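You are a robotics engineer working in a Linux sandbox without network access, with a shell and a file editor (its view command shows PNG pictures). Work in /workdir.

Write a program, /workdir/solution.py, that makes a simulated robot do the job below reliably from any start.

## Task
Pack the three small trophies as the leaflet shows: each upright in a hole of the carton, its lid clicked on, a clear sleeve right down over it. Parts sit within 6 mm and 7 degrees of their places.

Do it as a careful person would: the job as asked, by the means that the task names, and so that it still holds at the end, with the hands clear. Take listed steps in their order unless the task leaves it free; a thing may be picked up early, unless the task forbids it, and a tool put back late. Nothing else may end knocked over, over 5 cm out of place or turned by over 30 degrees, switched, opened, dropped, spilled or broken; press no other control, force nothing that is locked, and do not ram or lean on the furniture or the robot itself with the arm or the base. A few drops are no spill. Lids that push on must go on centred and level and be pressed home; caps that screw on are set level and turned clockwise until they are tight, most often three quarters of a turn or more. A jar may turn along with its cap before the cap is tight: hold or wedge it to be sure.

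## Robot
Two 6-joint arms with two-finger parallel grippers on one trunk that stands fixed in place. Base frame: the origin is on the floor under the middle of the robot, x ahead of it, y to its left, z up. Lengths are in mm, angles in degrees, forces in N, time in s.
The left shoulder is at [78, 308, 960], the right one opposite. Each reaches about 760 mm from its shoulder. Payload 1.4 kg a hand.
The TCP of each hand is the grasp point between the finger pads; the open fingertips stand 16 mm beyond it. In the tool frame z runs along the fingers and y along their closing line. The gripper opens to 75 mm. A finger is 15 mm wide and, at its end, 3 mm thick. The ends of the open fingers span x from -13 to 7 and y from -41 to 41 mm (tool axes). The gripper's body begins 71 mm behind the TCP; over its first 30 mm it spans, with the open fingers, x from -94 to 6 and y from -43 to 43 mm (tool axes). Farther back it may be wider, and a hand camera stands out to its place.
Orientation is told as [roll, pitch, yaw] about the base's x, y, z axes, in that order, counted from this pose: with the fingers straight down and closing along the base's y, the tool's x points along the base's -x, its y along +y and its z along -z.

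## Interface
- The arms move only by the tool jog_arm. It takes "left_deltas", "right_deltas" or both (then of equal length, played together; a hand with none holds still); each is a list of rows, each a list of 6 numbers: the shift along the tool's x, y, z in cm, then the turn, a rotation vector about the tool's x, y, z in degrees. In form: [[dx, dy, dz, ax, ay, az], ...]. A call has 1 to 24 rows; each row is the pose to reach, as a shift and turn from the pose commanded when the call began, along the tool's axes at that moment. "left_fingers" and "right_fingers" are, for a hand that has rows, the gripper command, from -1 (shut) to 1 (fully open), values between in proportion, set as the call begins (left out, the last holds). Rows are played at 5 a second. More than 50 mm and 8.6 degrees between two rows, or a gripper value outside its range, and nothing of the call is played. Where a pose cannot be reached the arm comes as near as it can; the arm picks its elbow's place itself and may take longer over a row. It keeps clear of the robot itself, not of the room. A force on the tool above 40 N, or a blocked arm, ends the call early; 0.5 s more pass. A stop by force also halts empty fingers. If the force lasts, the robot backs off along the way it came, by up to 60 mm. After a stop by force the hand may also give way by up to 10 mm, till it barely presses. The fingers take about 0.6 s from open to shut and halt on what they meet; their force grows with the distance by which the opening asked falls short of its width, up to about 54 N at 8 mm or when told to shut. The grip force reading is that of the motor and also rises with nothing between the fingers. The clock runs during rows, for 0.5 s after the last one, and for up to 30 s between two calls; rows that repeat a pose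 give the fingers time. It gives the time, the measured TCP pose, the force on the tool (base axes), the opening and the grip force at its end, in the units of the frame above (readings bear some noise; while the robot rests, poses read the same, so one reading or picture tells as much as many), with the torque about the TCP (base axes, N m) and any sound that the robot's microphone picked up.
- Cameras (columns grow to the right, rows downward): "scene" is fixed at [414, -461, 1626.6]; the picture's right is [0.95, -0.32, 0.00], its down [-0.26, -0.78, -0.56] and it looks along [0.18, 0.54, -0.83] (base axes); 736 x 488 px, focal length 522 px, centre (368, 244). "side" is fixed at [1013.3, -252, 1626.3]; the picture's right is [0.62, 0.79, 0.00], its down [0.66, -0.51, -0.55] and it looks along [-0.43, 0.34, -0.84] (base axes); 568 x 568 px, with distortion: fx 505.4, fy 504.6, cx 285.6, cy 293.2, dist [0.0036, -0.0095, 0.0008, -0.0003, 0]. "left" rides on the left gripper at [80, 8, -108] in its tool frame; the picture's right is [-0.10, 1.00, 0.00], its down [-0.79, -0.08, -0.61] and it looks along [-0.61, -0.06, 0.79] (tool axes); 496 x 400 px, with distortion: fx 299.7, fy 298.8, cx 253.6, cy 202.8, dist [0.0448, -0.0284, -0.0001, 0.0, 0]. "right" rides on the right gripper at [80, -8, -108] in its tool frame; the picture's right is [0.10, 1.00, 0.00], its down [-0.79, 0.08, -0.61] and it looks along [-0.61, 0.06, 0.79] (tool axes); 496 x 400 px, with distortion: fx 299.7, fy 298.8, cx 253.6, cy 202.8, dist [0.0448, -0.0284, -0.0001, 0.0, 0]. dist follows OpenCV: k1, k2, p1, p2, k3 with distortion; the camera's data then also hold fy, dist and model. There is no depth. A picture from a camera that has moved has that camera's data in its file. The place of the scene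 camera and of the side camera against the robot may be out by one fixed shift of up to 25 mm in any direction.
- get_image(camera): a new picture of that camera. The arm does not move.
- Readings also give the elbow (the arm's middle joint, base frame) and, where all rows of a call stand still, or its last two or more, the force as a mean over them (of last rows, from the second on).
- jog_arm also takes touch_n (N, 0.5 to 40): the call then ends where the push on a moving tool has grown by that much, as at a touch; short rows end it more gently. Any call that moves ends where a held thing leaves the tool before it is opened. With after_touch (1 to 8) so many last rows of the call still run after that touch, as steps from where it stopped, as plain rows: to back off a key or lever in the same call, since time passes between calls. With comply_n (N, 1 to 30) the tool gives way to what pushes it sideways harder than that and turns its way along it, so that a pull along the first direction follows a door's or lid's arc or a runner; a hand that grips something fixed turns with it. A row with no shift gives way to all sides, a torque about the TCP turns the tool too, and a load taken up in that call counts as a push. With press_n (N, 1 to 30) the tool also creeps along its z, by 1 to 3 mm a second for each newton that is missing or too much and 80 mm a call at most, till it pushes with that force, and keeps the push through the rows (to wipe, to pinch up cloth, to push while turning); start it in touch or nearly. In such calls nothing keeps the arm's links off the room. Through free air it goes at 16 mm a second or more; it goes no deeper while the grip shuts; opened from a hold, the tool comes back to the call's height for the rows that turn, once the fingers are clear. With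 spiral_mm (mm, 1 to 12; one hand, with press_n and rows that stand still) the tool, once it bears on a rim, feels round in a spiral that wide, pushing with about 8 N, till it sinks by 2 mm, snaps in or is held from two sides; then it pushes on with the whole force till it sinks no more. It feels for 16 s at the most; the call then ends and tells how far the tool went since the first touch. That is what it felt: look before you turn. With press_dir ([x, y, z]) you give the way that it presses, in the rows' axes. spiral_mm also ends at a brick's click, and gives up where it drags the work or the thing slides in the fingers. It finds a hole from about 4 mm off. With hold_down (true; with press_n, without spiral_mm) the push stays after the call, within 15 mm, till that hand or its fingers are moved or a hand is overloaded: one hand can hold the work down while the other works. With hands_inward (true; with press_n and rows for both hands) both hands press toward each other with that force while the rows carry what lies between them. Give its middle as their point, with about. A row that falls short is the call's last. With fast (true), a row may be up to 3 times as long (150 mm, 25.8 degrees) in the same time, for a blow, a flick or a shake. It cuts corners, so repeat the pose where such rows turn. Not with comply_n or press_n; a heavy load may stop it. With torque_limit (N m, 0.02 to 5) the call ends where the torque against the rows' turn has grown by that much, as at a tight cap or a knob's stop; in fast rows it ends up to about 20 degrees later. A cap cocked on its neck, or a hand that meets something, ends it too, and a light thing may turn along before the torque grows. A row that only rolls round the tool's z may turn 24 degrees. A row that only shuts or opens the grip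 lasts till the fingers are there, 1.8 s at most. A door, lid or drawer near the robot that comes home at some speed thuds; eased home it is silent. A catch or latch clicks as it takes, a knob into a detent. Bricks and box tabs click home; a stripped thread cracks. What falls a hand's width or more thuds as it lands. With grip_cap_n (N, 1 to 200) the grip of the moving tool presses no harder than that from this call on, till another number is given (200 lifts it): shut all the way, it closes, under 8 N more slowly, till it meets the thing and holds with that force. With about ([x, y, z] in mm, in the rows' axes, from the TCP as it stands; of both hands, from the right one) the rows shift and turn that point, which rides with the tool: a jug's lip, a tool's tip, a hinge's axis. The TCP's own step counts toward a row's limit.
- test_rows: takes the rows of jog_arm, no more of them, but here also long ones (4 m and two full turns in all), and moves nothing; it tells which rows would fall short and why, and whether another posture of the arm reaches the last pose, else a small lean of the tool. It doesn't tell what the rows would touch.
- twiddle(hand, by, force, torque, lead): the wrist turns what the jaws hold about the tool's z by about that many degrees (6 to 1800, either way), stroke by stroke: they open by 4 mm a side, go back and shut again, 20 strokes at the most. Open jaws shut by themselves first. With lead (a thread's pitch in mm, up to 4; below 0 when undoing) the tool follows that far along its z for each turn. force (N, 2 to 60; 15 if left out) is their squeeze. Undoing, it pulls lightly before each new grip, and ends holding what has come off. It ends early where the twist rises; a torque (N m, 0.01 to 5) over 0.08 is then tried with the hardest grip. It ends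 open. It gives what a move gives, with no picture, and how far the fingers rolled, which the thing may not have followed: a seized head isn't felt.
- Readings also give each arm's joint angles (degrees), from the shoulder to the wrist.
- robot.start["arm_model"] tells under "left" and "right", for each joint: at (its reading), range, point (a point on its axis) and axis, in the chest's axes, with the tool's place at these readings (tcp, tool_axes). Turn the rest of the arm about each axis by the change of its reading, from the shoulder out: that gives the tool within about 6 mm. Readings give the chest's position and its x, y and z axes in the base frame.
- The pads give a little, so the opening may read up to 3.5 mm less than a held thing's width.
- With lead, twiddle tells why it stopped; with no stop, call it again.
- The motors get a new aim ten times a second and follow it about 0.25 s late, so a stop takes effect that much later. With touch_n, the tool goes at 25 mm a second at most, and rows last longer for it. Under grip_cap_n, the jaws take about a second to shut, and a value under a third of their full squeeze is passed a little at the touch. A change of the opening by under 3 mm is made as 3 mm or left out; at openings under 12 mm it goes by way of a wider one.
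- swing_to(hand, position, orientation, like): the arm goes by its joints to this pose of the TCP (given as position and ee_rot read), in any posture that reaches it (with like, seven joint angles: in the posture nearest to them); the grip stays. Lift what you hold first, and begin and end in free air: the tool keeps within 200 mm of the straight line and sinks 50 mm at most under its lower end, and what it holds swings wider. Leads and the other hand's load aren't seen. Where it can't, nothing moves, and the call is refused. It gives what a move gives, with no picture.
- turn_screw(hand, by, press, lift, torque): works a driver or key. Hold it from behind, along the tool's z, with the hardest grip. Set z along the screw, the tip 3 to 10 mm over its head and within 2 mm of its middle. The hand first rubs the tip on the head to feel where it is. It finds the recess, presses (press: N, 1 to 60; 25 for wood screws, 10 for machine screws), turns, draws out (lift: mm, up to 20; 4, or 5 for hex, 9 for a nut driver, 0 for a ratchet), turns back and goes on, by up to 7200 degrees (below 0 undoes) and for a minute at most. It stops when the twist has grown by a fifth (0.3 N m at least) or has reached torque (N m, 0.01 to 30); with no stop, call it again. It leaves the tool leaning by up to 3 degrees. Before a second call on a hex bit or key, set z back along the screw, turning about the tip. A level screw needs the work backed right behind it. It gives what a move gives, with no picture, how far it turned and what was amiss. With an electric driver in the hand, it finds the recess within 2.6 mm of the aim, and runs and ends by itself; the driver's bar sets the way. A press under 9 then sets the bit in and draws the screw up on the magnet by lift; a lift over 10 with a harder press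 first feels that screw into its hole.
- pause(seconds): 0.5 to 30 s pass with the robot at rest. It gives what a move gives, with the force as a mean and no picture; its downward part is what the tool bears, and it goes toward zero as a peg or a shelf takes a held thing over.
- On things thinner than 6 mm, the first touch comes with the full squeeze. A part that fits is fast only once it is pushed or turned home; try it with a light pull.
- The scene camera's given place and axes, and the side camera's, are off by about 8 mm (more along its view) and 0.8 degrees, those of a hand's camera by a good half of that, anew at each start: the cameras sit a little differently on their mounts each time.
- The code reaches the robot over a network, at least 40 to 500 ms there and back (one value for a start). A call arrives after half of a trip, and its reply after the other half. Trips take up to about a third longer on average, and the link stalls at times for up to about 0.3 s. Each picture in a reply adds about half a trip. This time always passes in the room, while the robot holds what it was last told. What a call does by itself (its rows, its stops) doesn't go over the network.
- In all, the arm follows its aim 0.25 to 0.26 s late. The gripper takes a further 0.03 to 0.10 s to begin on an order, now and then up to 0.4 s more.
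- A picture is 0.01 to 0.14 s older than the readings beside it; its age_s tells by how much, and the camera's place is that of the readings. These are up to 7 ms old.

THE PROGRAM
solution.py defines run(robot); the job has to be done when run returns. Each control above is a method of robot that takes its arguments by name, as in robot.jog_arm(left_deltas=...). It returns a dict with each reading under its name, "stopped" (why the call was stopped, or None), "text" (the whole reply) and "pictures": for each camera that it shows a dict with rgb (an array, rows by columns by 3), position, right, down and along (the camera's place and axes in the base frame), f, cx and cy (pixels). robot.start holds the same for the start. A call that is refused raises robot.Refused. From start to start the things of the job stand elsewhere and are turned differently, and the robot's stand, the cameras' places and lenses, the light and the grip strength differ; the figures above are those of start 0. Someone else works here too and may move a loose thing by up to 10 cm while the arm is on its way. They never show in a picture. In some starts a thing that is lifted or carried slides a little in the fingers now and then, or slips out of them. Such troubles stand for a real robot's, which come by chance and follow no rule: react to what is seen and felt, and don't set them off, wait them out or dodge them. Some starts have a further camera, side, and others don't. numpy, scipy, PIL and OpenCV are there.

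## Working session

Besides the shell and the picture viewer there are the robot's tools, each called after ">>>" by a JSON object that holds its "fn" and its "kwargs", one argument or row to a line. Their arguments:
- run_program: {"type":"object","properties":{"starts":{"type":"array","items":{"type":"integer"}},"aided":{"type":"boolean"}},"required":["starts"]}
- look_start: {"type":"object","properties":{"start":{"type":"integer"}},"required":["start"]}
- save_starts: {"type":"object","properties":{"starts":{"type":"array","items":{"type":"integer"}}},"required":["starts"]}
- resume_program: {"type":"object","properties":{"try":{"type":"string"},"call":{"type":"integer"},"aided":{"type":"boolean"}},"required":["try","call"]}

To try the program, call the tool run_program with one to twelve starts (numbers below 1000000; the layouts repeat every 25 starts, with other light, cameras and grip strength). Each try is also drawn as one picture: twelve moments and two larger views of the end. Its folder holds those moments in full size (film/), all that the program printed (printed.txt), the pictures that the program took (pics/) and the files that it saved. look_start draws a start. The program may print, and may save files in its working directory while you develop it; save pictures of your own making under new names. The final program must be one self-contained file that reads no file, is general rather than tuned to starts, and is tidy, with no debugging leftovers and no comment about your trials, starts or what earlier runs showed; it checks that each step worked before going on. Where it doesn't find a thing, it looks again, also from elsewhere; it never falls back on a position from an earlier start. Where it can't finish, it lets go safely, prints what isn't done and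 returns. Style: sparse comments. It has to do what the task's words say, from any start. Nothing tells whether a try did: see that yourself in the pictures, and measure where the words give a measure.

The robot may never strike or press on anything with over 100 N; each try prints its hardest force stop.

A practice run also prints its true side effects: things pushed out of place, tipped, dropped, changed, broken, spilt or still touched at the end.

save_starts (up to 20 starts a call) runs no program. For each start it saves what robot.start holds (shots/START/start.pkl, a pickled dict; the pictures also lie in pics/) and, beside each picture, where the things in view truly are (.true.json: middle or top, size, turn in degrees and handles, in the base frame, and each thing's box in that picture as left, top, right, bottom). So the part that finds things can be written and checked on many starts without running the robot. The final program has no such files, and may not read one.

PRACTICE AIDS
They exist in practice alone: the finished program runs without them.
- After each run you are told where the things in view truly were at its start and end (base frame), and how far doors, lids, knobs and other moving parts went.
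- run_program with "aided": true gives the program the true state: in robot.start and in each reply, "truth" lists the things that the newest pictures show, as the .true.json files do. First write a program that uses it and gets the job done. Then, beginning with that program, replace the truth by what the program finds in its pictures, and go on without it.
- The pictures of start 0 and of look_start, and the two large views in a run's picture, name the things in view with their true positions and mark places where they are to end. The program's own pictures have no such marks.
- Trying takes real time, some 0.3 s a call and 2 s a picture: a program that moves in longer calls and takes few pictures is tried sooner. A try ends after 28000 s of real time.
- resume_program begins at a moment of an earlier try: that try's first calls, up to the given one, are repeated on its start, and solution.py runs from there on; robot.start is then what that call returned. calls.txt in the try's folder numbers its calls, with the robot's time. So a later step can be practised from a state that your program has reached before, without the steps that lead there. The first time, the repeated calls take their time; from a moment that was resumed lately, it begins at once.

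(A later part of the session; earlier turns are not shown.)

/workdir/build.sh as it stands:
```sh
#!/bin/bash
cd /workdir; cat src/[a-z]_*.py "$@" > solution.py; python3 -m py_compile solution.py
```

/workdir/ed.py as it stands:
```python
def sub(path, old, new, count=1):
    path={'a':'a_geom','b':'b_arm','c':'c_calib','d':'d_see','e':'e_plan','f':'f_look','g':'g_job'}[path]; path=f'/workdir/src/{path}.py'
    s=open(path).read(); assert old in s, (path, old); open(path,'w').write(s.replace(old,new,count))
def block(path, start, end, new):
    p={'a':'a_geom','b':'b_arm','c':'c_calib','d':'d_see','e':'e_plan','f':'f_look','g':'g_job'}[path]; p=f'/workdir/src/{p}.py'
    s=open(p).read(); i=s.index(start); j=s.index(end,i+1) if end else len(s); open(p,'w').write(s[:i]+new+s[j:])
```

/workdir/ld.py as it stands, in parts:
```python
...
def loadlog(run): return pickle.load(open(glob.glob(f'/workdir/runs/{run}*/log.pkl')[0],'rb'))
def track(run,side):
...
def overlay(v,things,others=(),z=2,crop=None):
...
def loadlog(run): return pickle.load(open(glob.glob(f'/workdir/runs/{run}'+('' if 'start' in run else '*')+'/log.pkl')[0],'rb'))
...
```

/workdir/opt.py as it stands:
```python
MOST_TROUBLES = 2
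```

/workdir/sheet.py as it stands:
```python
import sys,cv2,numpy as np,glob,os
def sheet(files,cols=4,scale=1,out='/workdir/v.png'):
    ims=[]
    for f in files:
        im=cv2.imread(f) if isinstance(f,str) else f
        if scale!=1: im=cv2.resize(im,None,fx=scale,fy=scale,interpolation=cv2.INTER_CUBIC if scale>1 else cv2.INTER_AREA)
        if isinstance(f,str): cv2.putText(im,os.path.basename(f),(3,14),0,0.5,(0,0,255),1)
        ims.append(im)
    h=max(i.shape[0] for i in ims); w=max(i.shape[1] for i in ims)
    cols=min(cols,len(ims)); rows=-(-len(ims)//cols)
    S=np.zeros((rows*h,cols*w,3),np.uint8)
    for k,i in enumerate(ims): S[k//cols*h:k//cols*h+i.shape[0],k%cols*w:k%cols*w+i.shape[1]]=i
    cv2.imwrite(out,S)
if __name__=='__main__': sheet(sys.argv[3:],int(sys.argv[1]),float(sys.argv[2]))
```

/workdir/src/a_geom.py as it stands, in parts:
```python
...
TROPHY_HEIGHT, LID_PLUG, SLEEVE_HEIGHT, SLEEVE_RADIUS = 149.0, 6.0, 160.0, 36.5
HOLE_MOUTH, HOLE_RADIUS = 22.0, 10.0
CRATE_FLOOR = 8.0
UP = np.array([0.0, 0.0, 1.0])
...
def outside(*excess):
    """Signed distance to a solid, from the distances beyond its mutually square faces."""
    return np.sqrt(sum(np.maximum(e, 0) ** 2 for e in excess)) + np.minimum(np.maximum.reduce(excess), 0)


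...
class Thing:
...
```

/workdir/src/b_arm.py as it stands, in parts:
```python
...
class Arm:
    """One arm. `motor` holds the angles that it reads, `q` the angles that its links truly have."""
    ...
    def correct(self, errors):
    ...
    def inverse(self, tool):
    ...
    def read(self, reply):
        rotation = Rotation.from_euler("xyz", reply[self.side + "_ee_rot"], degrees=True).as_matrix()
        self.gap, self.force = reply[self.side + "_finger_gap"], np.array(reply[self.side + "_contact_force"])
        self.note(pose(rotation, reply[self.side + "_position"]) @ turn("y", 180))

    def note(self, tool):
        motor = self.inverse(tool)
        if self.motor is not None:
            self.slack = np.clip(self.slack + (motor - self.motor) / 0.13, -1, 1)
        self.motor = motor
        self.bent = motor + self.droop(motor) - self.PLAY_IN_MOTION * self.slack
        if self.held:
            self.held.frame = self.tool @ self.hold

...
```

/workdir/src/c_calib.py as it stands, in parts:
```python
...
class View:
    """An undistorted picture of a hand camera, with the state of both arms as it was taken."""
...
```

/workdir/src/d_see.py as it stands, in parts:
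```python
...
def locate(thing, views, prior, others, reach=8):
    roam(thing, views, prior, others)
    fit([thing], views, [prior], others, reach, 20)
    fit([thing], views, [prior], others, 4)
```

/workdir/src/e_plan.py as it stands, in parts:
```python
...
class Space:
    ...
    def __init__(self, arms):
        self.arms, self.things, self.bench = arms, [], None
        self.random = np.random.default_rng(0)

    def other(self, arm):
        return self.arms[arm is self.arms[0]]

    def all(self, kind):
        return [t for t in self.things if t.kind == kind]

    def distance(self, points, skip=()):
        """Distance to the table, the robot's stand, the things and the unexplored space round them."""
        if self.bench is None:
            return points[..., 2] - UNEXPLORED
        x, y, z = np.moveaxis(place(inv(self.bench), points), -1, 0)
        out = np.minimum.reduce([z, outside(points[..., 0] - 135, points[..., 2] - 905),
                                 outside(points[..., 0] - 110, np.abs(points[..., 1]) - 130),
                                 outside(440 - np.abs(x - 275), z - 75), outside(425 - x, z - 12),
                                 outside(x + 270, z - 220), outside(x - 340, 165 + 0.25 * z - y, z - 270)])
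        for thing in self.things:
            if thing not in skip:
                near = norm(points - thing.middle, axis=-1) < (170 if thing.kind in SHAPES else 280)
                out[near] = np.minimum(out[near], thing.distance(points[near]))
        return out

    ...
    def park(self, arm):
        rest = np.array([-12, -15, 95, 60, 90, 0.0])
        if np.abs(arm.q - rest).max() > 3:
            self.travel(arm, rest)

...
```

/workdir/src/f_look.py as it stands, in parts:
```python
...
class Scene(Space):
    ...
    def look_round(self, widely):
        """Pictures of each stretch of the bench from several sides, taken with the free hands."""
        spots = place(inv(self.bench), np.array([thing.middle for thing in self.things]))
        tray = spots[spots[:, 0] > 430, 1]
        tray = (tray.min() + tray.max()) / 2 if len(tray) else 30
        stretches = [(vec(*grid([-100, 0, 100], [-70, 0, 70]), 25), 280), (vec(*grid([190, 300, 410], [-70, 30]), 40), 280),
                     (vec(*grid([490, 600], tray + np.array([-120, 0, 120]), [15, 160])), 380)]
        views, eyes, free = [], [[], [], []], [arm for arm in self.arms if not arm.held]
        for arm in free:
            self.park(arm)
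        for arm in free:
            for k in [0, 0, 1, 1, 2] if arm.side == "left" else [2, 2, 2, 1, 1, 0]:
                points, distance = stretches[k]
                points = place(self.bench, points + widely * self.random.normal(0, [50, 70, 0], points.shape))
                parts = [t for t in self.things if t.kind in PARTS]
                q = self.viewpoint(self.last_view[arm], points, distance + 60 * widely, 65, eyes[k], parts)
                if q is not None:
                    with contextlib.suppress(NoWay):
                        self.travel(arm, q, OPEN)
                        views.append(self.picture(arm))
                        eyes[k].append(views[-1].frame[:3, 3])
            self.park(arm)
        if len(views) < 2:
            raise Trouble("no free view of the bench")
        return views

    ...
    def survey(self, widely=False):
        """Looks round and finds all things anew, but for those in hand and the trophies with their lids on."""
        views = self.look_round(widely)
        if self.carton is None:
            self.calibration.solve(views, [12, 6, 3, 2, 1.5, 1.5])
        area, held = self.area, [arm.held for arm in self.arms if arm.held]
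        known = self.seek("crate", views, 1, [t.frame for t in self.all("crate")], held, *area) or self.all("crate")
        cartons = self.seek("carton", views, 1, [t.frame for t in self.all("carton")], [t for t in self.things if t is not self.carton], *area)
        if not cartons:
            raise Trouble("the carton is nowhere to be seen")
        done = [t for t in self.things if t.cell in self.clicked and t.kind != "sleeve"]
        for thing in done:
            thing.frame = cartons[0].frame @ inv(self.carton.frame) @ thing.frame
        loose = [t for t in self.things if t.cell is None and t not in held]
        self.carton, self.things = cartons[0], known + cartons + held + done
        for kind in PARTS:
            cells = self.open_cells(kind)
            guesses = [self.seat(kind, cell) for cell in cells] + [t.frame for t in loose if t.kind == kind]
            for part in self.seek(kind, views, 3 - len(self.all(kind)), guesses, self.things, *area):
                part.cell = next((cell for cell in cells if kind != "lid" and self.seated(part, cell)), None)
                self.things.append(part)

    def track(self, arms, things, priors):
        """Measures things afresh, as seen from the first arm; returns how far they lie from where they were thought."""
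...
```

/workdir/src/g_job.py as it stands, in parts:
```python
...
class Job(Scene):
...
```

View /workdir/runs/019_start3/film.png

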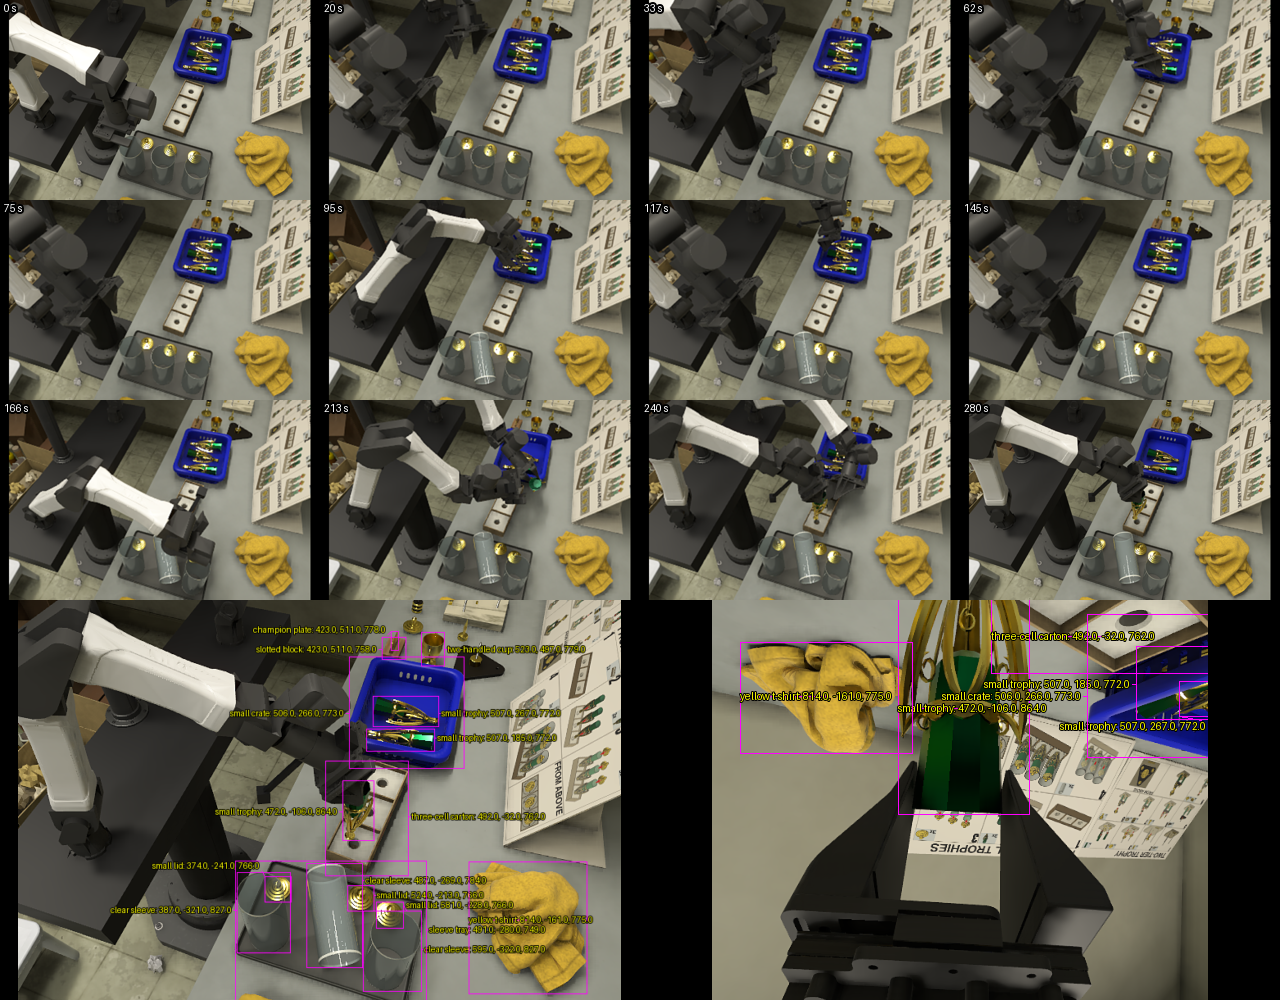

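```bash
cd /workdir && cat > /tmp/t.py <<'EOF'
exec(open('ld.py').read())
for run,side in (('019_start3','left'),('019_start0','right')):
  print(run,side); a=Arm(types.SimpleNamespace(start=loadlog(run)[0]),side); print(a.limits.T)
  for i,r,aim,motor,tau in track(run,side):
    print(i,aim.round(0),'d',(aim-motor),'res',aim-motor+np.degrees(tau/Arm.STIFFNESS), r['stopped'] or '', [k+':'+str(v) for k,v in r.items() if 'reach' in k])
EOF
python3 /tmp/t.py | sed 's/  */ /g'
```

```text
019_start3 left
[[-148. -88. 2. -88. 2. -118.]
 [ 173. 118. 175. 88. 178. 118.]]
1 [-12. -16. 95. 59. 90. 0.] d [ 0.41 -0.15 -0.33 -0.04 0.03 0.16] res [ 0.46 -0.65 -1.72 -6.98 -0.04 0.66] []
3 [-55. -0. 100. 60. 105. -20.] d [-0.25 0.61 -0.35 0.3 0.1 -0.32] res [ 0.09 0.08 -1.3 -3.05 -0.39 -0.36] []
5 [-25. 18. 85. 72. 75. 40.] d [ 0.01 0.03 0.72 -0.4 -0.48 0.01] res [-0.68 -0.26 -0.51 -7.65 0.48 0.4 ] []
7 [ 0. -15. 100. 57. 90. -0.] d [ 0.08 -0.1 0.17 -0.27 0.2 -0.5 ] res [-0.36 -0.68 -1.3 -7.34 1.87 -1.15] []
9 [ 25. 24. 76. 70. 110. -50.] d [ 0.26 0.27 -0.36 0.2 0.41 0.01] res [-0.37 0.89 1.48 11.12 -0.3 1.99] []
11 [45. 13. 84. 45. 80. 20.] d [ 0.19 -0.16 -0.18 -0.39 -0.36 0.38] res [ 0.09 0.41 0.94 5.56 0.28 -0.13] []
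13 [-12. -16. 95. 60. 90. -0.] d [-0.15 -0.19 0.08 0.42 0.2 -0.12] res [ 0.16 -0.45 -0.7 -3.9 -1.37 0.38] []
27 [ 3. 38. 64. 77. 93. 21.] d [ 0.3 1.09 -1.19 0.72 0.16 0.43] res [ 0.03 0.76 -1.73 -1.81 1.02 -0.05] []
29 [ -6. 48. 58. 69. 79. -83.] d [-0.22 0.4 -0.7 0.41 -0.31 -0.44] res [-0.08 -0.1 -1.42 -3.57 -0.56 -0.97] []
31 [ 35. 29. 86. 34. 84. -108.] d [-0.08 -0.53 0.71 -0.83 0.15 -0.51] res [-0.09 -0.59 -0.42 -8.42 0.04 -1.68] []
33 [41. 53. 42. 80. 98. 66.] d [ 0.19 -0.28 1.06 -0.61 0.18 0.22] res [ 0.08 1.27 3.58 17.71 1.13 -3.05] []
35 [ 42. 37. 44. 55. 63. 101.] d [ 0.5 -1.28 1.43 -1.25 -0.03 0.29] res [ 1.63 -0.25 3.4 12.77 -1.84 -2.4 ] []
37 [-12. -16. 95. 60. 89. 1.] d [-0.66 -0.3 0.53 -0.12 -0.32 -0.57] res [-0.3 -0.91 -1.06 -8.12 -2.02 0.55] []
51 [ 5. 19. 123. 14. 91. 7.] d [ 0.1 0.35 0.44 -0.63 -0.04 0.12] res [-0.01 -0.04 0.06 -1.57 0.36 -0.43] []
53 [-12. -14. 92. 60. 88. 1.] d [ 0.12 -0.57 0.17 0.18 -0.13 0.08] res [ 0.54 0.48 2.02 7.86 -1.63 0.99] []
54 [15. 15. 98. 50. 96. 35.] d [ 0.12 0.51 -0.2 -0.04 0.41 0.12] res [-0.1 1.08 1.65 10.32 1.28 -0.96] []
56 [ -5. 34. 63. 73. 83. -96.] d [-0.15 0.33 -0.04 -0.08 -0.35 -0.04] res [ 0.06 0.82 0.91 5.65 -1.11 1.26] []
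58 [ 39. 17. 113. 5. 99. -108.] d [ 0.33 0.1 -0.38 -0.09 0.31 -0.07] res [ 0.59 -0.27 -1.93 -6.72 -1.06 -1.04] []
60 [39. 30. 84. 48. 93. 72.] d [ 0.03 0.24 -0.27 0.1 -0.27 0.37] res [ 0.12 1.17 2.1 13.56 0.19 -2.52] []
62 [ 41. 24. 86. 24. 72. -21.] d [-0.06 -0.5 -0.11 -0.13 -0.37 -0.5 ] res [-0.12 0.44 1.33 6.61 -0.01 -0.01] []
64 [-12. -14. 92. 60. 89. 2.] d [ 0.16 -0.15 0.41 -0.09 0.32 0.58] res [ 0.01 -0.84 -1.53 -10.78 0.7 -0.13] []
78 [-8. 43. 84. 54. 89. -5.] d [ 0.25 0.31 0.3 -0.47 -0.01 0.05] res [0.17 0.73 1.4 5.94 0.15 0.4 ] []
80 [-8. 41. 86. 54. 89. -5.] d [ 0.11 -0.92 1.03 -0.36 -0.34 -0.03] res [ 0.11 -1.4 -0.5 -9.75 -0.34 0. ] []
82 [-8. 45. 88. 50. 89. -5.] d [ 0.15 0.47 0.11 -0.47 -0.17 0.18] res [-0. 0.38 0.22 0.95 0.73 -0.25] []
83 [-7. 45. 87. 51. 89. -4.] d [ 0.12 0.41 -0.8 0.35 -0.13 0.25] res [ 0.11 0.59 -0.57 1.31 0.09 0.39] []
84 [-7. 45. 86. 52. 89. -4.] d [ 0.2 0.38 -0.57 0.48 -0.19 0.32] res [ 0.1 0.77 0.49 6.43 0.47 -0.13] []
85 [-8. 47. 90. 45. 89. -5.] d [-0.08 0.78 -0.04 -0.54 0.07 0.01] res [-0.08 1.07 1.82 11.85 0.19 -0.14] []
86 [-7. 48. 89. 46. 89. -4.] d [ 0.6 0.59 -0.11 -0.62 -0.13 0.29] res [ 0.39 1. 1.86 11.97 1.08 0.18] []
87 [-6. 48. 88. 46. 89. -4.] d [ 0.15 0.45 -0.41 -0.28 -0.24 0.39] res [0.02 0.76 0.47 4.85 0.58 0.02] []
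88 [-6. 48. 88. 46. 89. -4.] d [ 0.2 0.36 -0.24 -0.26 -0.02 0.03] res [ 0.08 0.84 0.45 2.84 0.38 -0.05] []
89 [-8. 40. 85. 58. 89. -5.] d [-0.02 -0.42 -0.73 0.4 0.1 0.12] res [-0.05 -0.2 -0.69 -0.57 0.06 0.26] []
90 [ 25. 44. 106. -33. 87. -40.] d [ 0.6 0.25 -0.33 0.15 0.14 0.02] res [ 0.14 -0.02 0.27 1.99 1.71 -0.07] []
104 [ 25. 44. 106. -33. 87. -40.] d [ 0.64 0.27 -0.33 0.06 0.25 0.04] res [ 0.32 -0.41 -0.79 -1.7 1.19 -0.32] []
105 [ 24. 32. 121. -37. 85. -40.] d [ 0.07 -0.43 0.22 0.17 0.12 -0.07] res [ 0.43 -0.12 -0.09 -0.6 -1.02 0.27] []
106 [-12. -14. 92. 60. 89. 2.] d [-0.48 0.05 -0.54 0.27 -0.1 0.1 ] res [-0.5 0.96 0.63 3.49 -0.01 -0.35] []
108 [21. 63. 63. 17. 31. 70.] d [ 0.14 1.16 -2.18 1.15 -0.52 -0.18] res [ 1.1 0.89 -1.21 6.52 -7.7 -1.17] []
109 [-10. -12. 91. 60. 89. 3.] d [ 0.09 0.02 -0.06 0.34 0.55 0.06] res [-0.12 -0.42 -1.1 -5.11 1.19 -0.03] []
110 [-3. 38. 62. 75. 68. 20.] d [ 0.46 1.07 -1.36 0.5 -0.42 0.27] res [ 0.98 1.92 0.74 13.57 0.87 -1.08] []
112 [ 18. 47. 67. 72. 108. 71.] d [ 0.4 0.54 -0.86 0.66 0.36 0.39] res [-0.04 1.08 0.61 10.43 1.56 -1.61] []
114 [20. 55. 49. 74. 55. 43.] d [ 0.29 -0.39 1.25 -1.04 -0.21 0.25] res [ 1.53 0.17 2.7 9.36 -0.13 -1.16] []
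116 [ 17. 57. 49. 63. 50. -83.] d [-0.18 0.44 -0.61 0.22 -0.43 -0.47] res [ -1.24 -0.15 -2.11 -11.1 1.73 -2.42] []
118 [ 33. 23. 98. 18. 67. -12.] d [ 0.3 -0.28 -0.07 -0.09 0.24 0.27] res [-0.24 -0.47 -0.89 -4.52 1.83 -0.44] []
120 [-10. -12. 90. 60. 89. 3.] d [ 0.18 -0.41 0.02 0.4 0.48 0.39] res [ 0.09 -0.46 0.03 0.67 0.72 0.12] []
122 [19. 87. 14. 67. 31. 64.] d [ 2.79 7.75 -5.59 0.21 -5.72 5.54] res [ 3.2 7.6 -5.29 5.07 -7.14 4.22] out of reach ["left hand out of reach, approached as far as the arm can:row 13 (row 13: the arm can't take that pose from this posture; short by 11.0 mm and 2.0 degrees)"]
123 [-8. -2. 85. 65. 88. 5.] d [ 2.84 11.72 -6.57 4.15 -0.04 2.23] res [ 3.15 11.18 -7.51 0.12 -1.59 2.88] []
019_start0 right
[[-148. -88. 2. -88. 2. -118.]
 [ 173. 118. 175. 88. 178. 118.]]
2 [-12. -16. 95. 59. 90. -0.] d [-0.28 -0.04 -0.15 -0.13 -0.17 -0.29] res [ 0.2 -0.45 -1.49 -7.4 -2.22 0.43] []
15 [-15. -0. 100. 60. 105. -20.] d [-0.08 0.22 0.08 -0.04 0.12 -0.34] res [-0.13 0.64 1.41 6.63 -0.86 0.98] []
17 [ 0. 18. 85. 72. 75. 40.] d [ 0.08 0.3 -0.25 0.07 -0.56 0.11] res [ 0.11 0.46 0.51 4.71 0.63 -0.97] []
19 [ 18. -15. 100. 57. 90. -0.] d [-0.04 -0.06 -0.09 0.05 0.05 -0.44] res [-0.19 -0.48 -1.02 -4.22 0.49 -0.54] []
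21 [ 35. 24. 76. 70. 110. -50.] d [ 0.14 0.3 -0.27 0.15 0.09 -0.23] res [-0.49 0.83 1. 7.23 -0.33 1.01] []
23 [52. 13. 84. 45. 80. 20.] d [ 0.26 -0.39 0.1 -0.07 -0.12 0.5 ] res [ 0.14 -0.18 0.5 2.1 0.33 0.03] []
25 [-12. -16. 95. 60. 90. -0.] d [-0.5 -0.29 0.35 0.04 -0.26 -0.31] res [-0.63 0.17 0.77 0.19 0.1 -0.57] []
39 [ 4. 22. 67. 65. 86. -63.] d [ 0.14 0.63 -0.69 0.3 -0.04 -0.26] res [ 0.06 0.65 -0.62 0.83 0.42 -0.15] []
41 [ 9. 40. 38. 77. 98. -76.] d [ 0.08 0.59 -0.79 0.53 0.09 -0.33] res [-0.43 1.4 0.45 9.29 -0.09 1.63] []
43 [-13. -14. 90. 62. 90. 1.] d [-0.34 -0.14 0.06 0.09 -0.27 0.07] res [-0.75 -0.52 -0.69 -3.81 1.6 -0.93] []
55 [ 16. 26. 67. 62. 104. -99.] d [ 0.19 0.58 -0.32 -0.03 0.36 -0.25] res [-0.04 0.73 -0.49 -2.02 0.63 -0.69] []
57 [ -28. -4. 122. 32. 49. -108.] d [-0.29 -0.07 0.11 0.03 -0.6 -0.21] res [-0.28 -0.12 -0.68 -4.23 -0.41 -0.64] []
59 [ 42. 30. 148. -79. 148. -70.] d [ 0.18 0.08 -0.07 0.06 0.49 -0.1 ] res [-0.2 -0.63 -0.31 -1.88 1.8 -1.16] []
61 [ 43. 30. 84. 37. 111. -70.] d [-0. -0.11 -0.6 0.61 -0.4 0.19] res [-0.03 0.38 -0.58 -0.99 -1.61 -0.18] []
63 [ 23. 40. 77. 28. 77. -98.] d [-0.04 0.52 -0.36 -0.07 -0.25 0.02] res [ 0.65 1.04 1.57 11.78 -1.34 2.31] []
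65 [ 43. 51. 69. 6. 83. -107.] d [ 0.02 0.61 -0.58 0.25 0.15 -0.14] res [ 0.01 0.1 -1.74 -5.11 -0.51 -0.6 ] []
67 [-13. -14. 90. 63. 90. 1.] d [ 0.04 0.06 -0.24 0.3 0.15 0.35] res [ 0.29 -0.21 -1.1 -4.64 -0.67 0.35] []
```

```bash
cd /workdir && cat > /tmp/e.py <<'EOF'
from ed import *
sub('b','        motor = self.inverse(tool)\n','        motor = self.inverse(self.base @ inv(self.nominal_base) @ tool)\n')
sub('e','outside(425 - x, z - 12)','outside(425 - x, z - self.tray_top)')
sub('e','self.arms, self.things, self.bench = arms, [], None','self.arms, self.things, self.bench, self.tray_top = arms, [], None, SLEEVE_HEIGHT + 15')
sub('f','''        for arm in free:
            self.park(arm)
        for arm in free:''','''        for arm in free:
            self.park(arm)
        self.tray_top = SLEEVE_HEIGHT + 15
        for arm in free:''')
sub('f','''                self.things.append(part)
''','''                self.things.append(part)
        self.tray_top = TRAY_RIM
''')
sub('a','CRATE_FLOOR = 8.0','CRATE_FLOOR, TRAY_RIM = 8.0, 12.0')
EOF
PYTHONPATH=. python3 /tmp/e.py; ./build.sh dev.py dbg.py opt.py
cat > ev.sh <<'EOF'
#!/bin/bash
# events only
cat /workdir/runs/$1/log.txt | sed "s/  */ /g;s/\[ /[/g" | grep -v '^ #' | cut -c1-${2:-170}
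EOF
chmod +x ev.sh
```

```text
(no output)
```

>>> {"fn": "run_program", "kwargs": {
  "starts": [0,3,13,2],
  "aided": true
}}

```text
start 0: the program ran to its end; ended at 267 s after 108 calls; force stops 0; side effects: none; picture: runs/020_start0/film.png
truly, at the start (base frame, mm): three-cell carton middle [548.0, 45.0, 763.0], turned -86.0 degrees; small trophy middle [554.0, 432.0, 773.0], turned 173.0 degrees; clear sleeve middle [528.0, -245.0, 828.0], turned -83.0 degrees; small trophy middle [559.0, 351.0, 773.0], turned 10.0 degrees; clear sleeve middle [630.0, -234.0, 828.0], turned -83.0 degrees; small trophy middle [559.0, 270.0, 773.0], turned -170.0 degrees; clear sleeve middle [731.0, -222.0, 828.0], turned -83.0 degrees; small lid middle [530.0, -153.0, 767.0], turned -83.0 degrees; small lid middle [619.0, -142.0, 767.0], turned -83.0 degrees; small lid middle [709.0, -132.0, 767.0], turned -83.0 degrees; champion plate middle [472.0, 575.0, 779.0], turned -85.0 degrees; slotted block middle [472.0, 575.0, 759.0], turned -85.0 degrees; small crate middle [558.0, 351.0, 774.0], turned -88.0 degrees; two-handled cup middle [573.0, 573.0, 780.0], turned -85.0 degrees; sleeve tray middle [625.0, -194.0, 750.0], turned -83.0 degrees; knobbed lid middle [487.0, 696.0, 763.0], turned -85.0 degrees
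truly, at the end (base frame, mm): three-cell carton middle [548.0, 45.0, 763.0], turned -86.0 degrees; small trophy middle [554.0, 432.0, 773.0], turned 173.0 degrees; clear sleeve middle [528.0, -245.0, 828.0], turned -83.0 degrees; small trophy middle [559.0, 351.0, 773.0], turned 10.0 degrees; clear sleeve middle [630.0, -234.0, 828.0], turned -83.0 degrees; small trophy middle [559.0, 270.0, 773.0], turned -170.0 degrees; clear sleeve middle [731.0, -222.0, 828.0], turned -83.0 degrees; small lid middle [530.0, -153.0, 767.0], turned -83.0 degrees; small lid middle [619.0, -142.0, 767.0], turned -83.0 degrees; small lid middle [709.0, -132.0, 767.0], turned -83.0 degrees; small crate middle [558.0, 351.0, 774.0], turned -88.0 degrees; champion plate middle [472.0, 575.0, 779.0], turned -85.0 degrees; slotted block middle [472.0, 575.0, 759.0], turned -85.0 degrees; two-handled cup middle [573.0, 573.0, 780.0], turned -85.0 degrees
Trying again: the trophy is not where it was.
Trying again: the trophy is not where it was.
Trying again: the trophy is not where it was.
Giving up: too much went wrong.
Not done: trophy in cell 1, trophy in cell 2, trophy in cell 3, lid in cell 1, lid in cell 2, lid in cell 3, sleeve in cell 1, sleeve in cell 2, sleev

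start 3: the program ran to its end; ended at 262 s after 108 calls; force stops 0; side effects: none; picture: runs/020_start3/film.png
truly, at the start (base frame, mm): three-cell carton middle [492.0, -32.0, 762.0], turned -96.0 degrees; small trophy middle [503.0, 348.0, 772.0], turned 173.0 degrees; clear sleeve middle [389.0, -320.0, 827.0], turned -90.0 degrees; small trophy middle [507.0, 267.0, 772.0], turned 10.0 degrees; clear sleeve middle [491.0, -320.0, 827.0], turned -90.0 degrees; small trophy middle [507.0, 185.0, 772.0], turned -170.0 degrees; clear sleeve middle [593.0, -320.0, 827.0], turned -90.0 degrees; small lid middle [401.0, -228.0, 766.0], turned -90.0 degrees; small lid middle [491.0, -228.0, 766.0], turned -90.0 degrees; small lid middle [581.0, -228.0, 766.0], turned -90.0 degrees; champion plate middle [423.0, 511.0, 778.0], turned -92.0 degrees; slotted block middle [423.0, 511.0, 758.0], turned -92.0 degrees; sleeve tray middle [491.0, -280.0, 749.0], turned -90.0 degrees; small crate middle [506.0, 266.0, 773.0], turned -89.0 degrees; two-handled cup middle [523.0, 497.0, 779.0], turned -92.0 degrees; folded yellow t-shirt middle [496.0, -524.0, 795.0], turned -92.0 degrees
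truly, at the end (base frame, mm): three-cell carton middle [492.0, -32.0, 762.0], turned -96.0 degrees; small trophy middle [503.0, 348.0, 772.0], turned 173.0 degrees; clear sleeve middle [389.0, -320.0, 827.0], turned -90.0 degrees; small trophy middle [507.0, 267.0, 772.0], turned 10.0 degrees; clear sleeve middle [491.0, -320.0, 827.0], turned -90.0 degrees; small trophy middle [507.0, 185.0, 772.0], turned -170.0 degrees; clear sleeve middle [593.0, -320.0, 827.0], turned -90.0 degrees; small lid middle [401.0, -228.0, 766.0], turned -90.0 degrees; small lid middle [491.0, -228.0, 766.0], turned -90.0 degrees; small lid middle [581.0, -228.0, 766.0], turned -90.0 degrees; champion plate middle [423.0, 511.0, 778.0], turned -92.0 degrees; folded yellow t-shirt middle [496.0, -524.0, 795.0], turned -92.0 degrees; small crate middle [506.0, 266.0, 773.0], turned -89.0 degrees; slotted block middle [423.0, 511.0, 758.0], turned -92.0 degrees; folded yellow t-shirt middle [504.0, -518.0, 774.0], turned -91.0 degrees; two-handled cup middle [523.0, 497.0, 779.0], turned -92.0 degrees
Trying again: the trophy is not where it was.
Trying again: the trophy is not where it was.
Trying again: the trophy is not where it was.
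Giving up: too much went wrong.
Not done: trophy in cell 1, trophy in cell 2, trophy in cell 3, lid in cell 1, lid in cell 2, lid in cell 3, sleeve in cell 1, sleeve in cell 2, sleev

start 13: the program ran to its end; ended at 253 s after 110 calls; force stops 0; side effects: none; picture: runs/020_start13/film.png
truly, at the start (base frame, mm): three-cell carton middle [385.0, 1.0, 757.0], turned -93.0 degrees; small trophy middle [431.0, 394.0, 767.0], turned 168.0 degrees; clear sleeve middle [355.0, -279.0, 822.0], turned -89.0 degrees; small trophy middle [429.0, 313.0, 767.0], turned 5.0 degrees; clear sleeve middle [457.0, -277.0, 822.0], turned -89.0 degrees; small trophy middle [422.0, 232.0, 767.0], turned -175.0 degrees; clear sleeve middle [559.0, -275.0, 822.0], turned -89.0 degrees; small lid middle [365.0, -187.0, 761.0], turned -89.0 degrees; small lid middle [455.0, -185.0, 761.0], turned -89.0 degrees; small lid middle [545.0, -184.0, 761.0], turned -89.0 degrees; small crate middle [428.0, 313.0, 768.0], turned -93.0 degrees; champion plate middle [363.0, 543.0, 773.0], turned -90.0 degrees; slotted block middle [363.0, 543.0, 753.0], turned -90.0 degrees; two-handled cup middle [463.0, 534.0, 774.0], turned -90.0 degrees; sleeve tray middle [456.0, -237.0, 744.0], turned -89.0 degrees; folded yellow t-shirt middle [484.0, -487.0, 790.0], turned -90.0 degrees
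truly, at the end (base frame, mm): three-cell carton middle [385.0, 1.0, 757.0], turned -93.0 degrees; small trophy middle [431.0, 394.0, 767.0], turned 168.0 degrees; clear sleeve middle [355.0, -279.0, 822.0], turned -89.0 degrees; small trophy middle [429.0, 313.0, 767.0], turned 5.0 degrees; clear sleeve middle [457.0, -277.0, 822.0], turned -89.0 degrees; small trophy middle [422.0, 232.0, 767.0], turned -175.0 degrees; clear sleeve middle [559.0, -275.0, 822.0], turned -89.0 degrees; small lid middle [365.0, -187.0, 761.0], turned -89.0 degrees; small lid middle [455.0, -185.0, 761.0], turned -89.0 degrees; small lid middle [545.0, -184.0, 761.0], turned -89.0 degrees; small crate middle [428.0, 313.0, 768.0], turned -93.0 degrees; folded yellow t-shirt middle [484.0, -487.0, 790.0], turned -90.0 degrees; folded yellow t-shirt middle [492.0, -481.0, 769.0], turned -88.0 degrees; champion plate middle [363.0, 543.0, 773.0], turned -90.0 degrees; two-handled cup middle [463.0, 534.0, 774.0], turned -90.0 degrees; folded yellow t-shirt middle [484.0, -490.0, 748.0], turned -91.0 degrees
Trying again: the trophy is not where it was.
Trying again: the trophy is not where it was.
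Trying again: the trophy is not where it was.
Giving up: too much went wrong.
Not done: trophy in cell 1, trophy in cell 2, trophy in cell 3, lid in cell 1, lid in cell 2, lid in cell 3, sleeve in cell 1, sleeve in cell 2, sleev

start 2: the program ran to its end; ended at 364 s after 209 calls; force stops 0; side effects: small cup is still touched; picture: runs/020_start2/film.png
truly, at the start (base frame, mm): three-cell carton middle [447.0, 318.0, 768.0], turned -50.0 degrees; small trophy middle [187.0, 608.0, 778.0], turned -148.0 degrees; clear sleeve middle [594.0, 62.0, 833.0], turned -46.0 degrees; small trophy middle [241.0, 548.0, 778.0], turned 49.0 degrees; clear sleeve middle [668.0, 132.0, 833.0], turned -46.0 degrees; small trophy middle [292.0, 484.0, 778.0], turned -131.0 degrees; clear sleeve middle [742.0, 203.0, 833.0], turned -46.0 degrees; small lid middle [539.0, 136.0, 772.0], turned -46.0 degrees; small lid middle [604.0, 199.0, 772.0], turned -46.0 degrees; small lid middle [669.0, 261.0, 772.0], turned -46.0 degrees; small crate middle [240.0, 547.0, 779.0], turned -50.0 degrees; sleeve tray middle [640.0, 161.0, 755.0], turned -46.0 degrees
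truly, at the end (base frame, mm): three-cell carton middle [443.0, 316.0, 768.0], turned -52.0 degrees; small trophy middle [187.0, 608.0, 778.0], turned -148.0 degrees; clear sleeve middle [594.0, 62.0, 833.0], turned -46.0 degrees; small trophy middle [241.0, 548.0, 778.0], turned 49.0 degrees; clear sleeve middle [668.0, 132.0, 833.0], turned -46.0 degrees; small trophy middle [493.0, 256.0, 872.0], turned 134.0 degrees; clear sleeve middle [742.0, 203.0, 833.0], turned -46.0 degrees; small lid middle [539.0, 136.0, 772.0], turned -46.0 degrees; small lid middle [604.0, 199.0, 772.0], turned -46.0 degrees; small lid middle [669.0, 261.0, 772.0], turned -46.0 degrees; sleeve tray middle [640.0, 161.0, 755.0], turned -46.0 degrees; yellow t-shirt middle [751.0, 456.0, 781.0], its own corners (two of the hem, then the upper outer ends) [[696.0, 399.0, 750.0], [743.0, 454.0, 750.0], [854.0, 417.0, 750.0], [659.0, 475.0, 750.0]], the middle of its top edge [828.0, 497.0, 754.0], 20% lying open; small crate middle [240.0, 547.0, 779.0], turned -50.0 degrees; folded yellow t-shirt middle [784.0, -25.0, 801.0], turned -47.0 degrees; folded yellow t-shirt middle [786.0, -15.0, 780.0], turned -46.0 degrees; folded yellow t-shirt middle [785.0, -27.0, 759.0], turned -49.0 degrees
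Trying again: the trophy does not go right down.
Trying again: the trophy does not go in.
Trying again: the trophy does not go right down.
Giving up: too much went wrong.
Not done: trophy in cell 1, trophy in cell 2, trophy in cell 3, lid in cell 1, lid in cell 2, lid in cell 3, sleeve in cell 1, sleeve in cell 2, sleev
```

```bash
cd /workdir && cat >> ld.py <<'EOF'
_L={}
def load(run):
    if run not in _L: _L.clear(); _L[run]=(pickle.load(open(f'/workdir/runs/{run}/log.pkl','rb')),pickle.load(open(f'/workdir/runs/{run}/snaps.pkl','rb')))
    return _L[run]
def restore(run,sn):
    log,S=load(run); J=Job(types.SimpleNamespace(start=log[0])); J.bench=sn['bench']; J.things=[]
    for k,f,c in sn['things']: t=Thing(k,f); t.cell=c; J.things.append(t)
    J.carton=(J.all('carton') or [None])[0]; J.clicked=sn['clicked']; J.tray_top=12
    for a,c,s in zip(J.arms,sn['cal'],sn['arms']):
        a.correct(c); a.__dict__.update(s); a.held=None if s['held'] is None else J.things[s['held']]
    return J
def getview(run,J,n):
    log,S=load(run); s=next(s for s in S if s['what']=='view' and s['n']==n); a=J.arms[s['side']]; keep=dict(a.__dict__); f=a.held and a.held.frame
    v=View(log[n]['pictures'][a.side],a,J.other(a)); a.__dict__.update(keep); v.bent,v.gap=s['bent'],s['gap']; v.other_state=(J.other(a),*s['other']); v.i=n; v.truth=log[n].get('truth'); J.last_view[a]=v
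    if a.held: a.held.frame=f
    return v
def tracks(run,only=None):
    for sn in load(run)[1]:
        if sn['what']=='track' and (only is None or sn['n'] in only):
            J=restore(run,sn); yield sn,J,[getview(run,J,sn['n']+1+k) for k in range(len(sn['eyes']))],[J.things[i] for i in sn['which']]
def label(im,s): return cv2.putText(im,s,(4,16),0,.55,(0,255,255),2)
def tile(ims,cols,path='/tmp/o.png'):
    ims=[i for i in ims if i is not None]; ims+=[ims[0]*0]*(-len(ims)%cols); cv2.imwrite(path,np.vstack([np.hstack(ims[i:i+cols]) for i in range(0,len(ims),cols)]))
EOF
cat > /tmp/t.py <<'EOF'
exec(open('ld.py').read())
ims=[]
for s in (0,3,13):
  for sn,J,V,T in tracks(f'020_start{s}'):
    b=T[0].frame; locate(T[0],V,sn['priors'][0],J.things); print(s,sn['n'],T[0].match,T[0].seen,(T[0].frame-b)[:3,3])
    ims.append(label(overlay(V[0],T,J.things,1),f'{s} {sn["n"]}'))
tile(ims,3)
EOF
python3 /tmp/t.py; ./ev.sh 020_start2 | head -60
```

```text
0 52 0.23024726073297344 41 [-3.2  -9.2   0.24]
0 79 0.2990660476853887 32 [-0.27 -1.23 -0.29]
0 106 0.2855190479237188 27 [-3.09  1.61 -1.3 ]
3 51 0.24134878363386708 31 [-3.36 -3.29 -1.34]
3 78 0.2376390700018601 32 [ 0.12 -4.4  -0.67]
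3 106 0.22482480386579248 34 [ 1.64 -3.31  1.6 ]
13 53 0.2910950166701367 24 [ 2.56 -1.16  0.39]
13 80 0.2916472202895002 28 [1.2  0.77 0.19]
13 108 0.2538202113504289 29 [ 2.54 -0.32  0.34]
== survey () {'widely': False}
 crate [242.1 546.5 748.3] ax[0.01 -0. 1. ] m0.87 n147 e4.5
 carton [447.4 318.1 746.9] ax[0. -0. 1.] m0.56 n1257 e12.1
 trophy [299.6 594.4 765. ] ax[-0.77 -0.64 0.1 ] m0.41 n315 e4.4
 trophy [136.6 556.7 769.3] ax[0.73 0.69 0.03] m0.43 n187 e3.7
 trophy [236.6 437. 767.2] ax[0.76 0.64 0.05] m0.38 n233 e3.3
 lid [539.3 137.3 750.7] ax[-0. 0.01 1. ] m0.53 n439 e7.8
 lid [604. 198.1 751.5] ax[-0. 0. 1.] m0.36 n437 e4.1
 lid [669.2 260.1 752.4] ax[-0.01 0.02 1. ] m0.29 n403 e2.5
 sleeve [740.4 201.6 748.7] ax[0.01 0. 1. ] m0.40 n673 e6.5
 sleeve [592.4 61.2 751.2] ax[0.01 -0. 1. ] m0.39 n648 e6.2
 sleeve [667.1 131.5 750. ] ax[0. -0. 1.] m0.32 n641 e4.3
 cal [-0.08 -0.11 0.58 -2.88 -0.56 2.48] [1.01 -1.41 -5.37 0.1 -0.22 -0.72] [0.88 -0.34 -1.13 0.02 0.1 0. ]
 cal [0.02 0.36 -0.47 -1.97 0.56 -0.98] [0.43 0.25 0.69 -0.11 -0.25 0.38] [-0.88 0.34 1.13 0. -0.1 0. ]
== advance trophy #74 t=151.0
== grasp left trophy [236.6 437. 767.2] ax[0.76 0.64 0.05] m0.38 n233 e3.3 h14 tilt 85 q [-37. 23.95 128.41 30.24 90.35 3.23]
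 track#75 trophy [239. 438.7 767.4] ax[0.77 0.63 0.05] m0.46 n60 e2.3 moved [2.4 1.7 0.3] 0.8deg 0.1s
== advance trophy #81 t=174.3
== grasp right trophy [437.8 246.7 914.5] ax[0.62 -0.26 0.74] m0.46 n60 e2.3 h141 tilt 90 q [35.12 68.28 50.99 -44.69 46.34 52.41]
 track#83 trophy [436.2 248.1 910.8] ax[0.59 -0.24 0.77] m0.35 n71 e1.6 moved [-1.7 1.4 -3.6] 2.3deg 0.1s
== advance trophy #91 t=196.9
== set_in right cell 2 q [44.34 69.4 63.78 -43.12 60.99 1.13]
 track#93 trophy [497.1 254.7 797.5] ax[0.03 0.01 1. ] m0.38 n56 e1.6 moved [-1. 2.7 1. ] 0.9deg 0.2s
 track#93 carton [448.3 317.6 747.2] ax[0.01 -0. 1. ] m0.64 n133 e4.9 moved [0.8 -0.5 0.2] 0.1deg 0.2s
 track#99 trophy [498.6 252.8 802.8] ax[0.02 0.03 1. ] m0.40 n53 e1.8 moved [-1.7 -2.6 1.6] 1.8deg 0.2s
 track#99 carton [448.3 316.8 747.4] ax[0.01 -0. 1. ] m0.64 n133 e4.8 moved [0.1 -0.9 0.3] 0.1deg 0.2s
 track#102 trophy [497.3 256.5 770. ] ax[-0. -0.06 1. ] m0.52 n41 e2.3 moved [-0.8 2.9 -5.5] 3.9deg 0.2s
 track#102 carton [448.4 317.7 747.4] ax[0.01 -0. 1. ] m0.66 n121 e4.8 moved [0.1 1. 0. ] 0.1deg 0.2s
 track#110 trophy [503.1 254.8 782.5] ax[-0.03 0.01 1. ] m0.51 n57 e2.7 moved [3.9 -1.8 0.6] 1.9deg 0.2s
 track#110 carton [447.3 317.8 746.9] ax[0.01 -0. 1. ] m0.65 n126 e4.8 moved [-1.2 0.1 -0.6] 0.1deg 0.2s
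 track#118 trophy [498.8 254. 775.4] ax[0.01 -0.01 1. ] m0.51 n38 e2.1 moved [-0.6 -0.3 -0.9] 0.3deg 0.2s
 track#118 carton [448. 317. 747.2] ax[0.01 -0. 1. ] m0.67 n123 e5.0 moved [0.7 -0.8 0.4] 0.0deg 0.2s
 track#125 trophy [497.5 260. 751.5] ax[0.02 -0.03 1. ] m0.49 n45 e2.2 moved [-0.6 6.3 2.8] 1.7deg 0.1s
 track#125 carton [447.5 317.2 747. ] ax[0.01 -0. 1. ] m0.68 n113 e4.9 moved [-0.5 0.2 -0.2] 0.0deg 0.1s
 seated? trophy 2 [-5. 2.2 0.5] 1.5 False
Trying again: the trophy does not go right down.
== survey () {'widely': False}
 crate [241.8 545.9 748.3] ax[0.01 0. 1. ] m0.87 n70 e3.1
 carton [446.4 316.2 746. ] ax[0.01 0. 1. ] m0.67 n340 e8.3
 trophy [495.1 258.9 793.6] ax[0.03 -0.02 1. ] m0.49 n45 e2.2
 trophy [298.9 593.6 764.9] ax[-0.77 -0.64 0.1 ] m0.52 n180 e4.9
 trophy [136.6 559.3 761.6] ax[0.74 0.67 0.08] m0.41 n151 e3.0
 lid [670.3 258.5 749.6] ax[-0. -0. 1.] m0.61 n129 e5.1
 lid [539.5 134.1 751.7] ax[-0. 0. 1.] m0.45 n118 e3.1
 lid [605.3 196.4 749.8] ax[-0. 0. 1.] m0.39 n135 e2.7
 sleeve [666.9 133. 750.6] ax[0.01 -0. 1. ] m0.64 n170 e6.4
 sleeve [740.4 202.2 751.7] ax[0. 0. 1.] m0.55 n156 e5.0
 sleeve [594.8 61.8 749. ] ax[-0. 0.01 1. ] m0.50 n169 e4.6
 cal [-0.08 -0.11 0.58 -2.88 -0.56 2.48] [1.01 -1.41 -5.37 0.1 -0.22 -0.72] [0.88 -0.34 -1.13 0.02 0.1 0. ]
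 cal [0.02 0.36 -0.47 -1.97 0.56 -0.98] [0.43 0.25 0.69 -0.11 -0.25 0.38] [-0.88 0.34 1.13 0. -0.1 0. ]
== advance trophy #141 t=266.0
== set_in right cell 2 q [45.47 66.33 66.21 -38.51 65.96 -1.59]
 track#143 trophy [494.6 247.8 797.2] ax[0.03 0.05 1. ] m0.48 n52 e2.3 moved [-2.8 -5.1 0.3] 3.1deg 0.2s
 track#143 carton [446.3 316.5 746.1] ax[0.01 0. 1. ] m0.64 n158 e5.3 moved [-0.1 0.3 0.1] 0.1deg 0.2s
 track#151 trophy [498.2 252.3 800.1] ax[0. 0. 1.] m0.50 n56 e2.5 moved [0.1 -0.8 -0.4] 0.2deg 0.2s
 track#151 carton [446.4 316.4 746.3] ax[0.01 0. 1. ] m0.65 n158 e5.4 moved [0.1 -0. 0.2] 0.0deg 0.2s
 track#154 trophy [498.7 253.8 776.5] ax[-0. -0.02 1. ] m0.39 n38 e1.4 moved [1. 1.5 -1.6] 1.6deg 0.2s
 track#154 carton [446.8 317.3 746.4] ax[0.01 0. 1. ] m0.71 n148 e6.0 moved [0.4 0.9 0.1] 0.0deg 0.2s
Trying again: the trophy does not go in.
== survey () {'widely': True}
```

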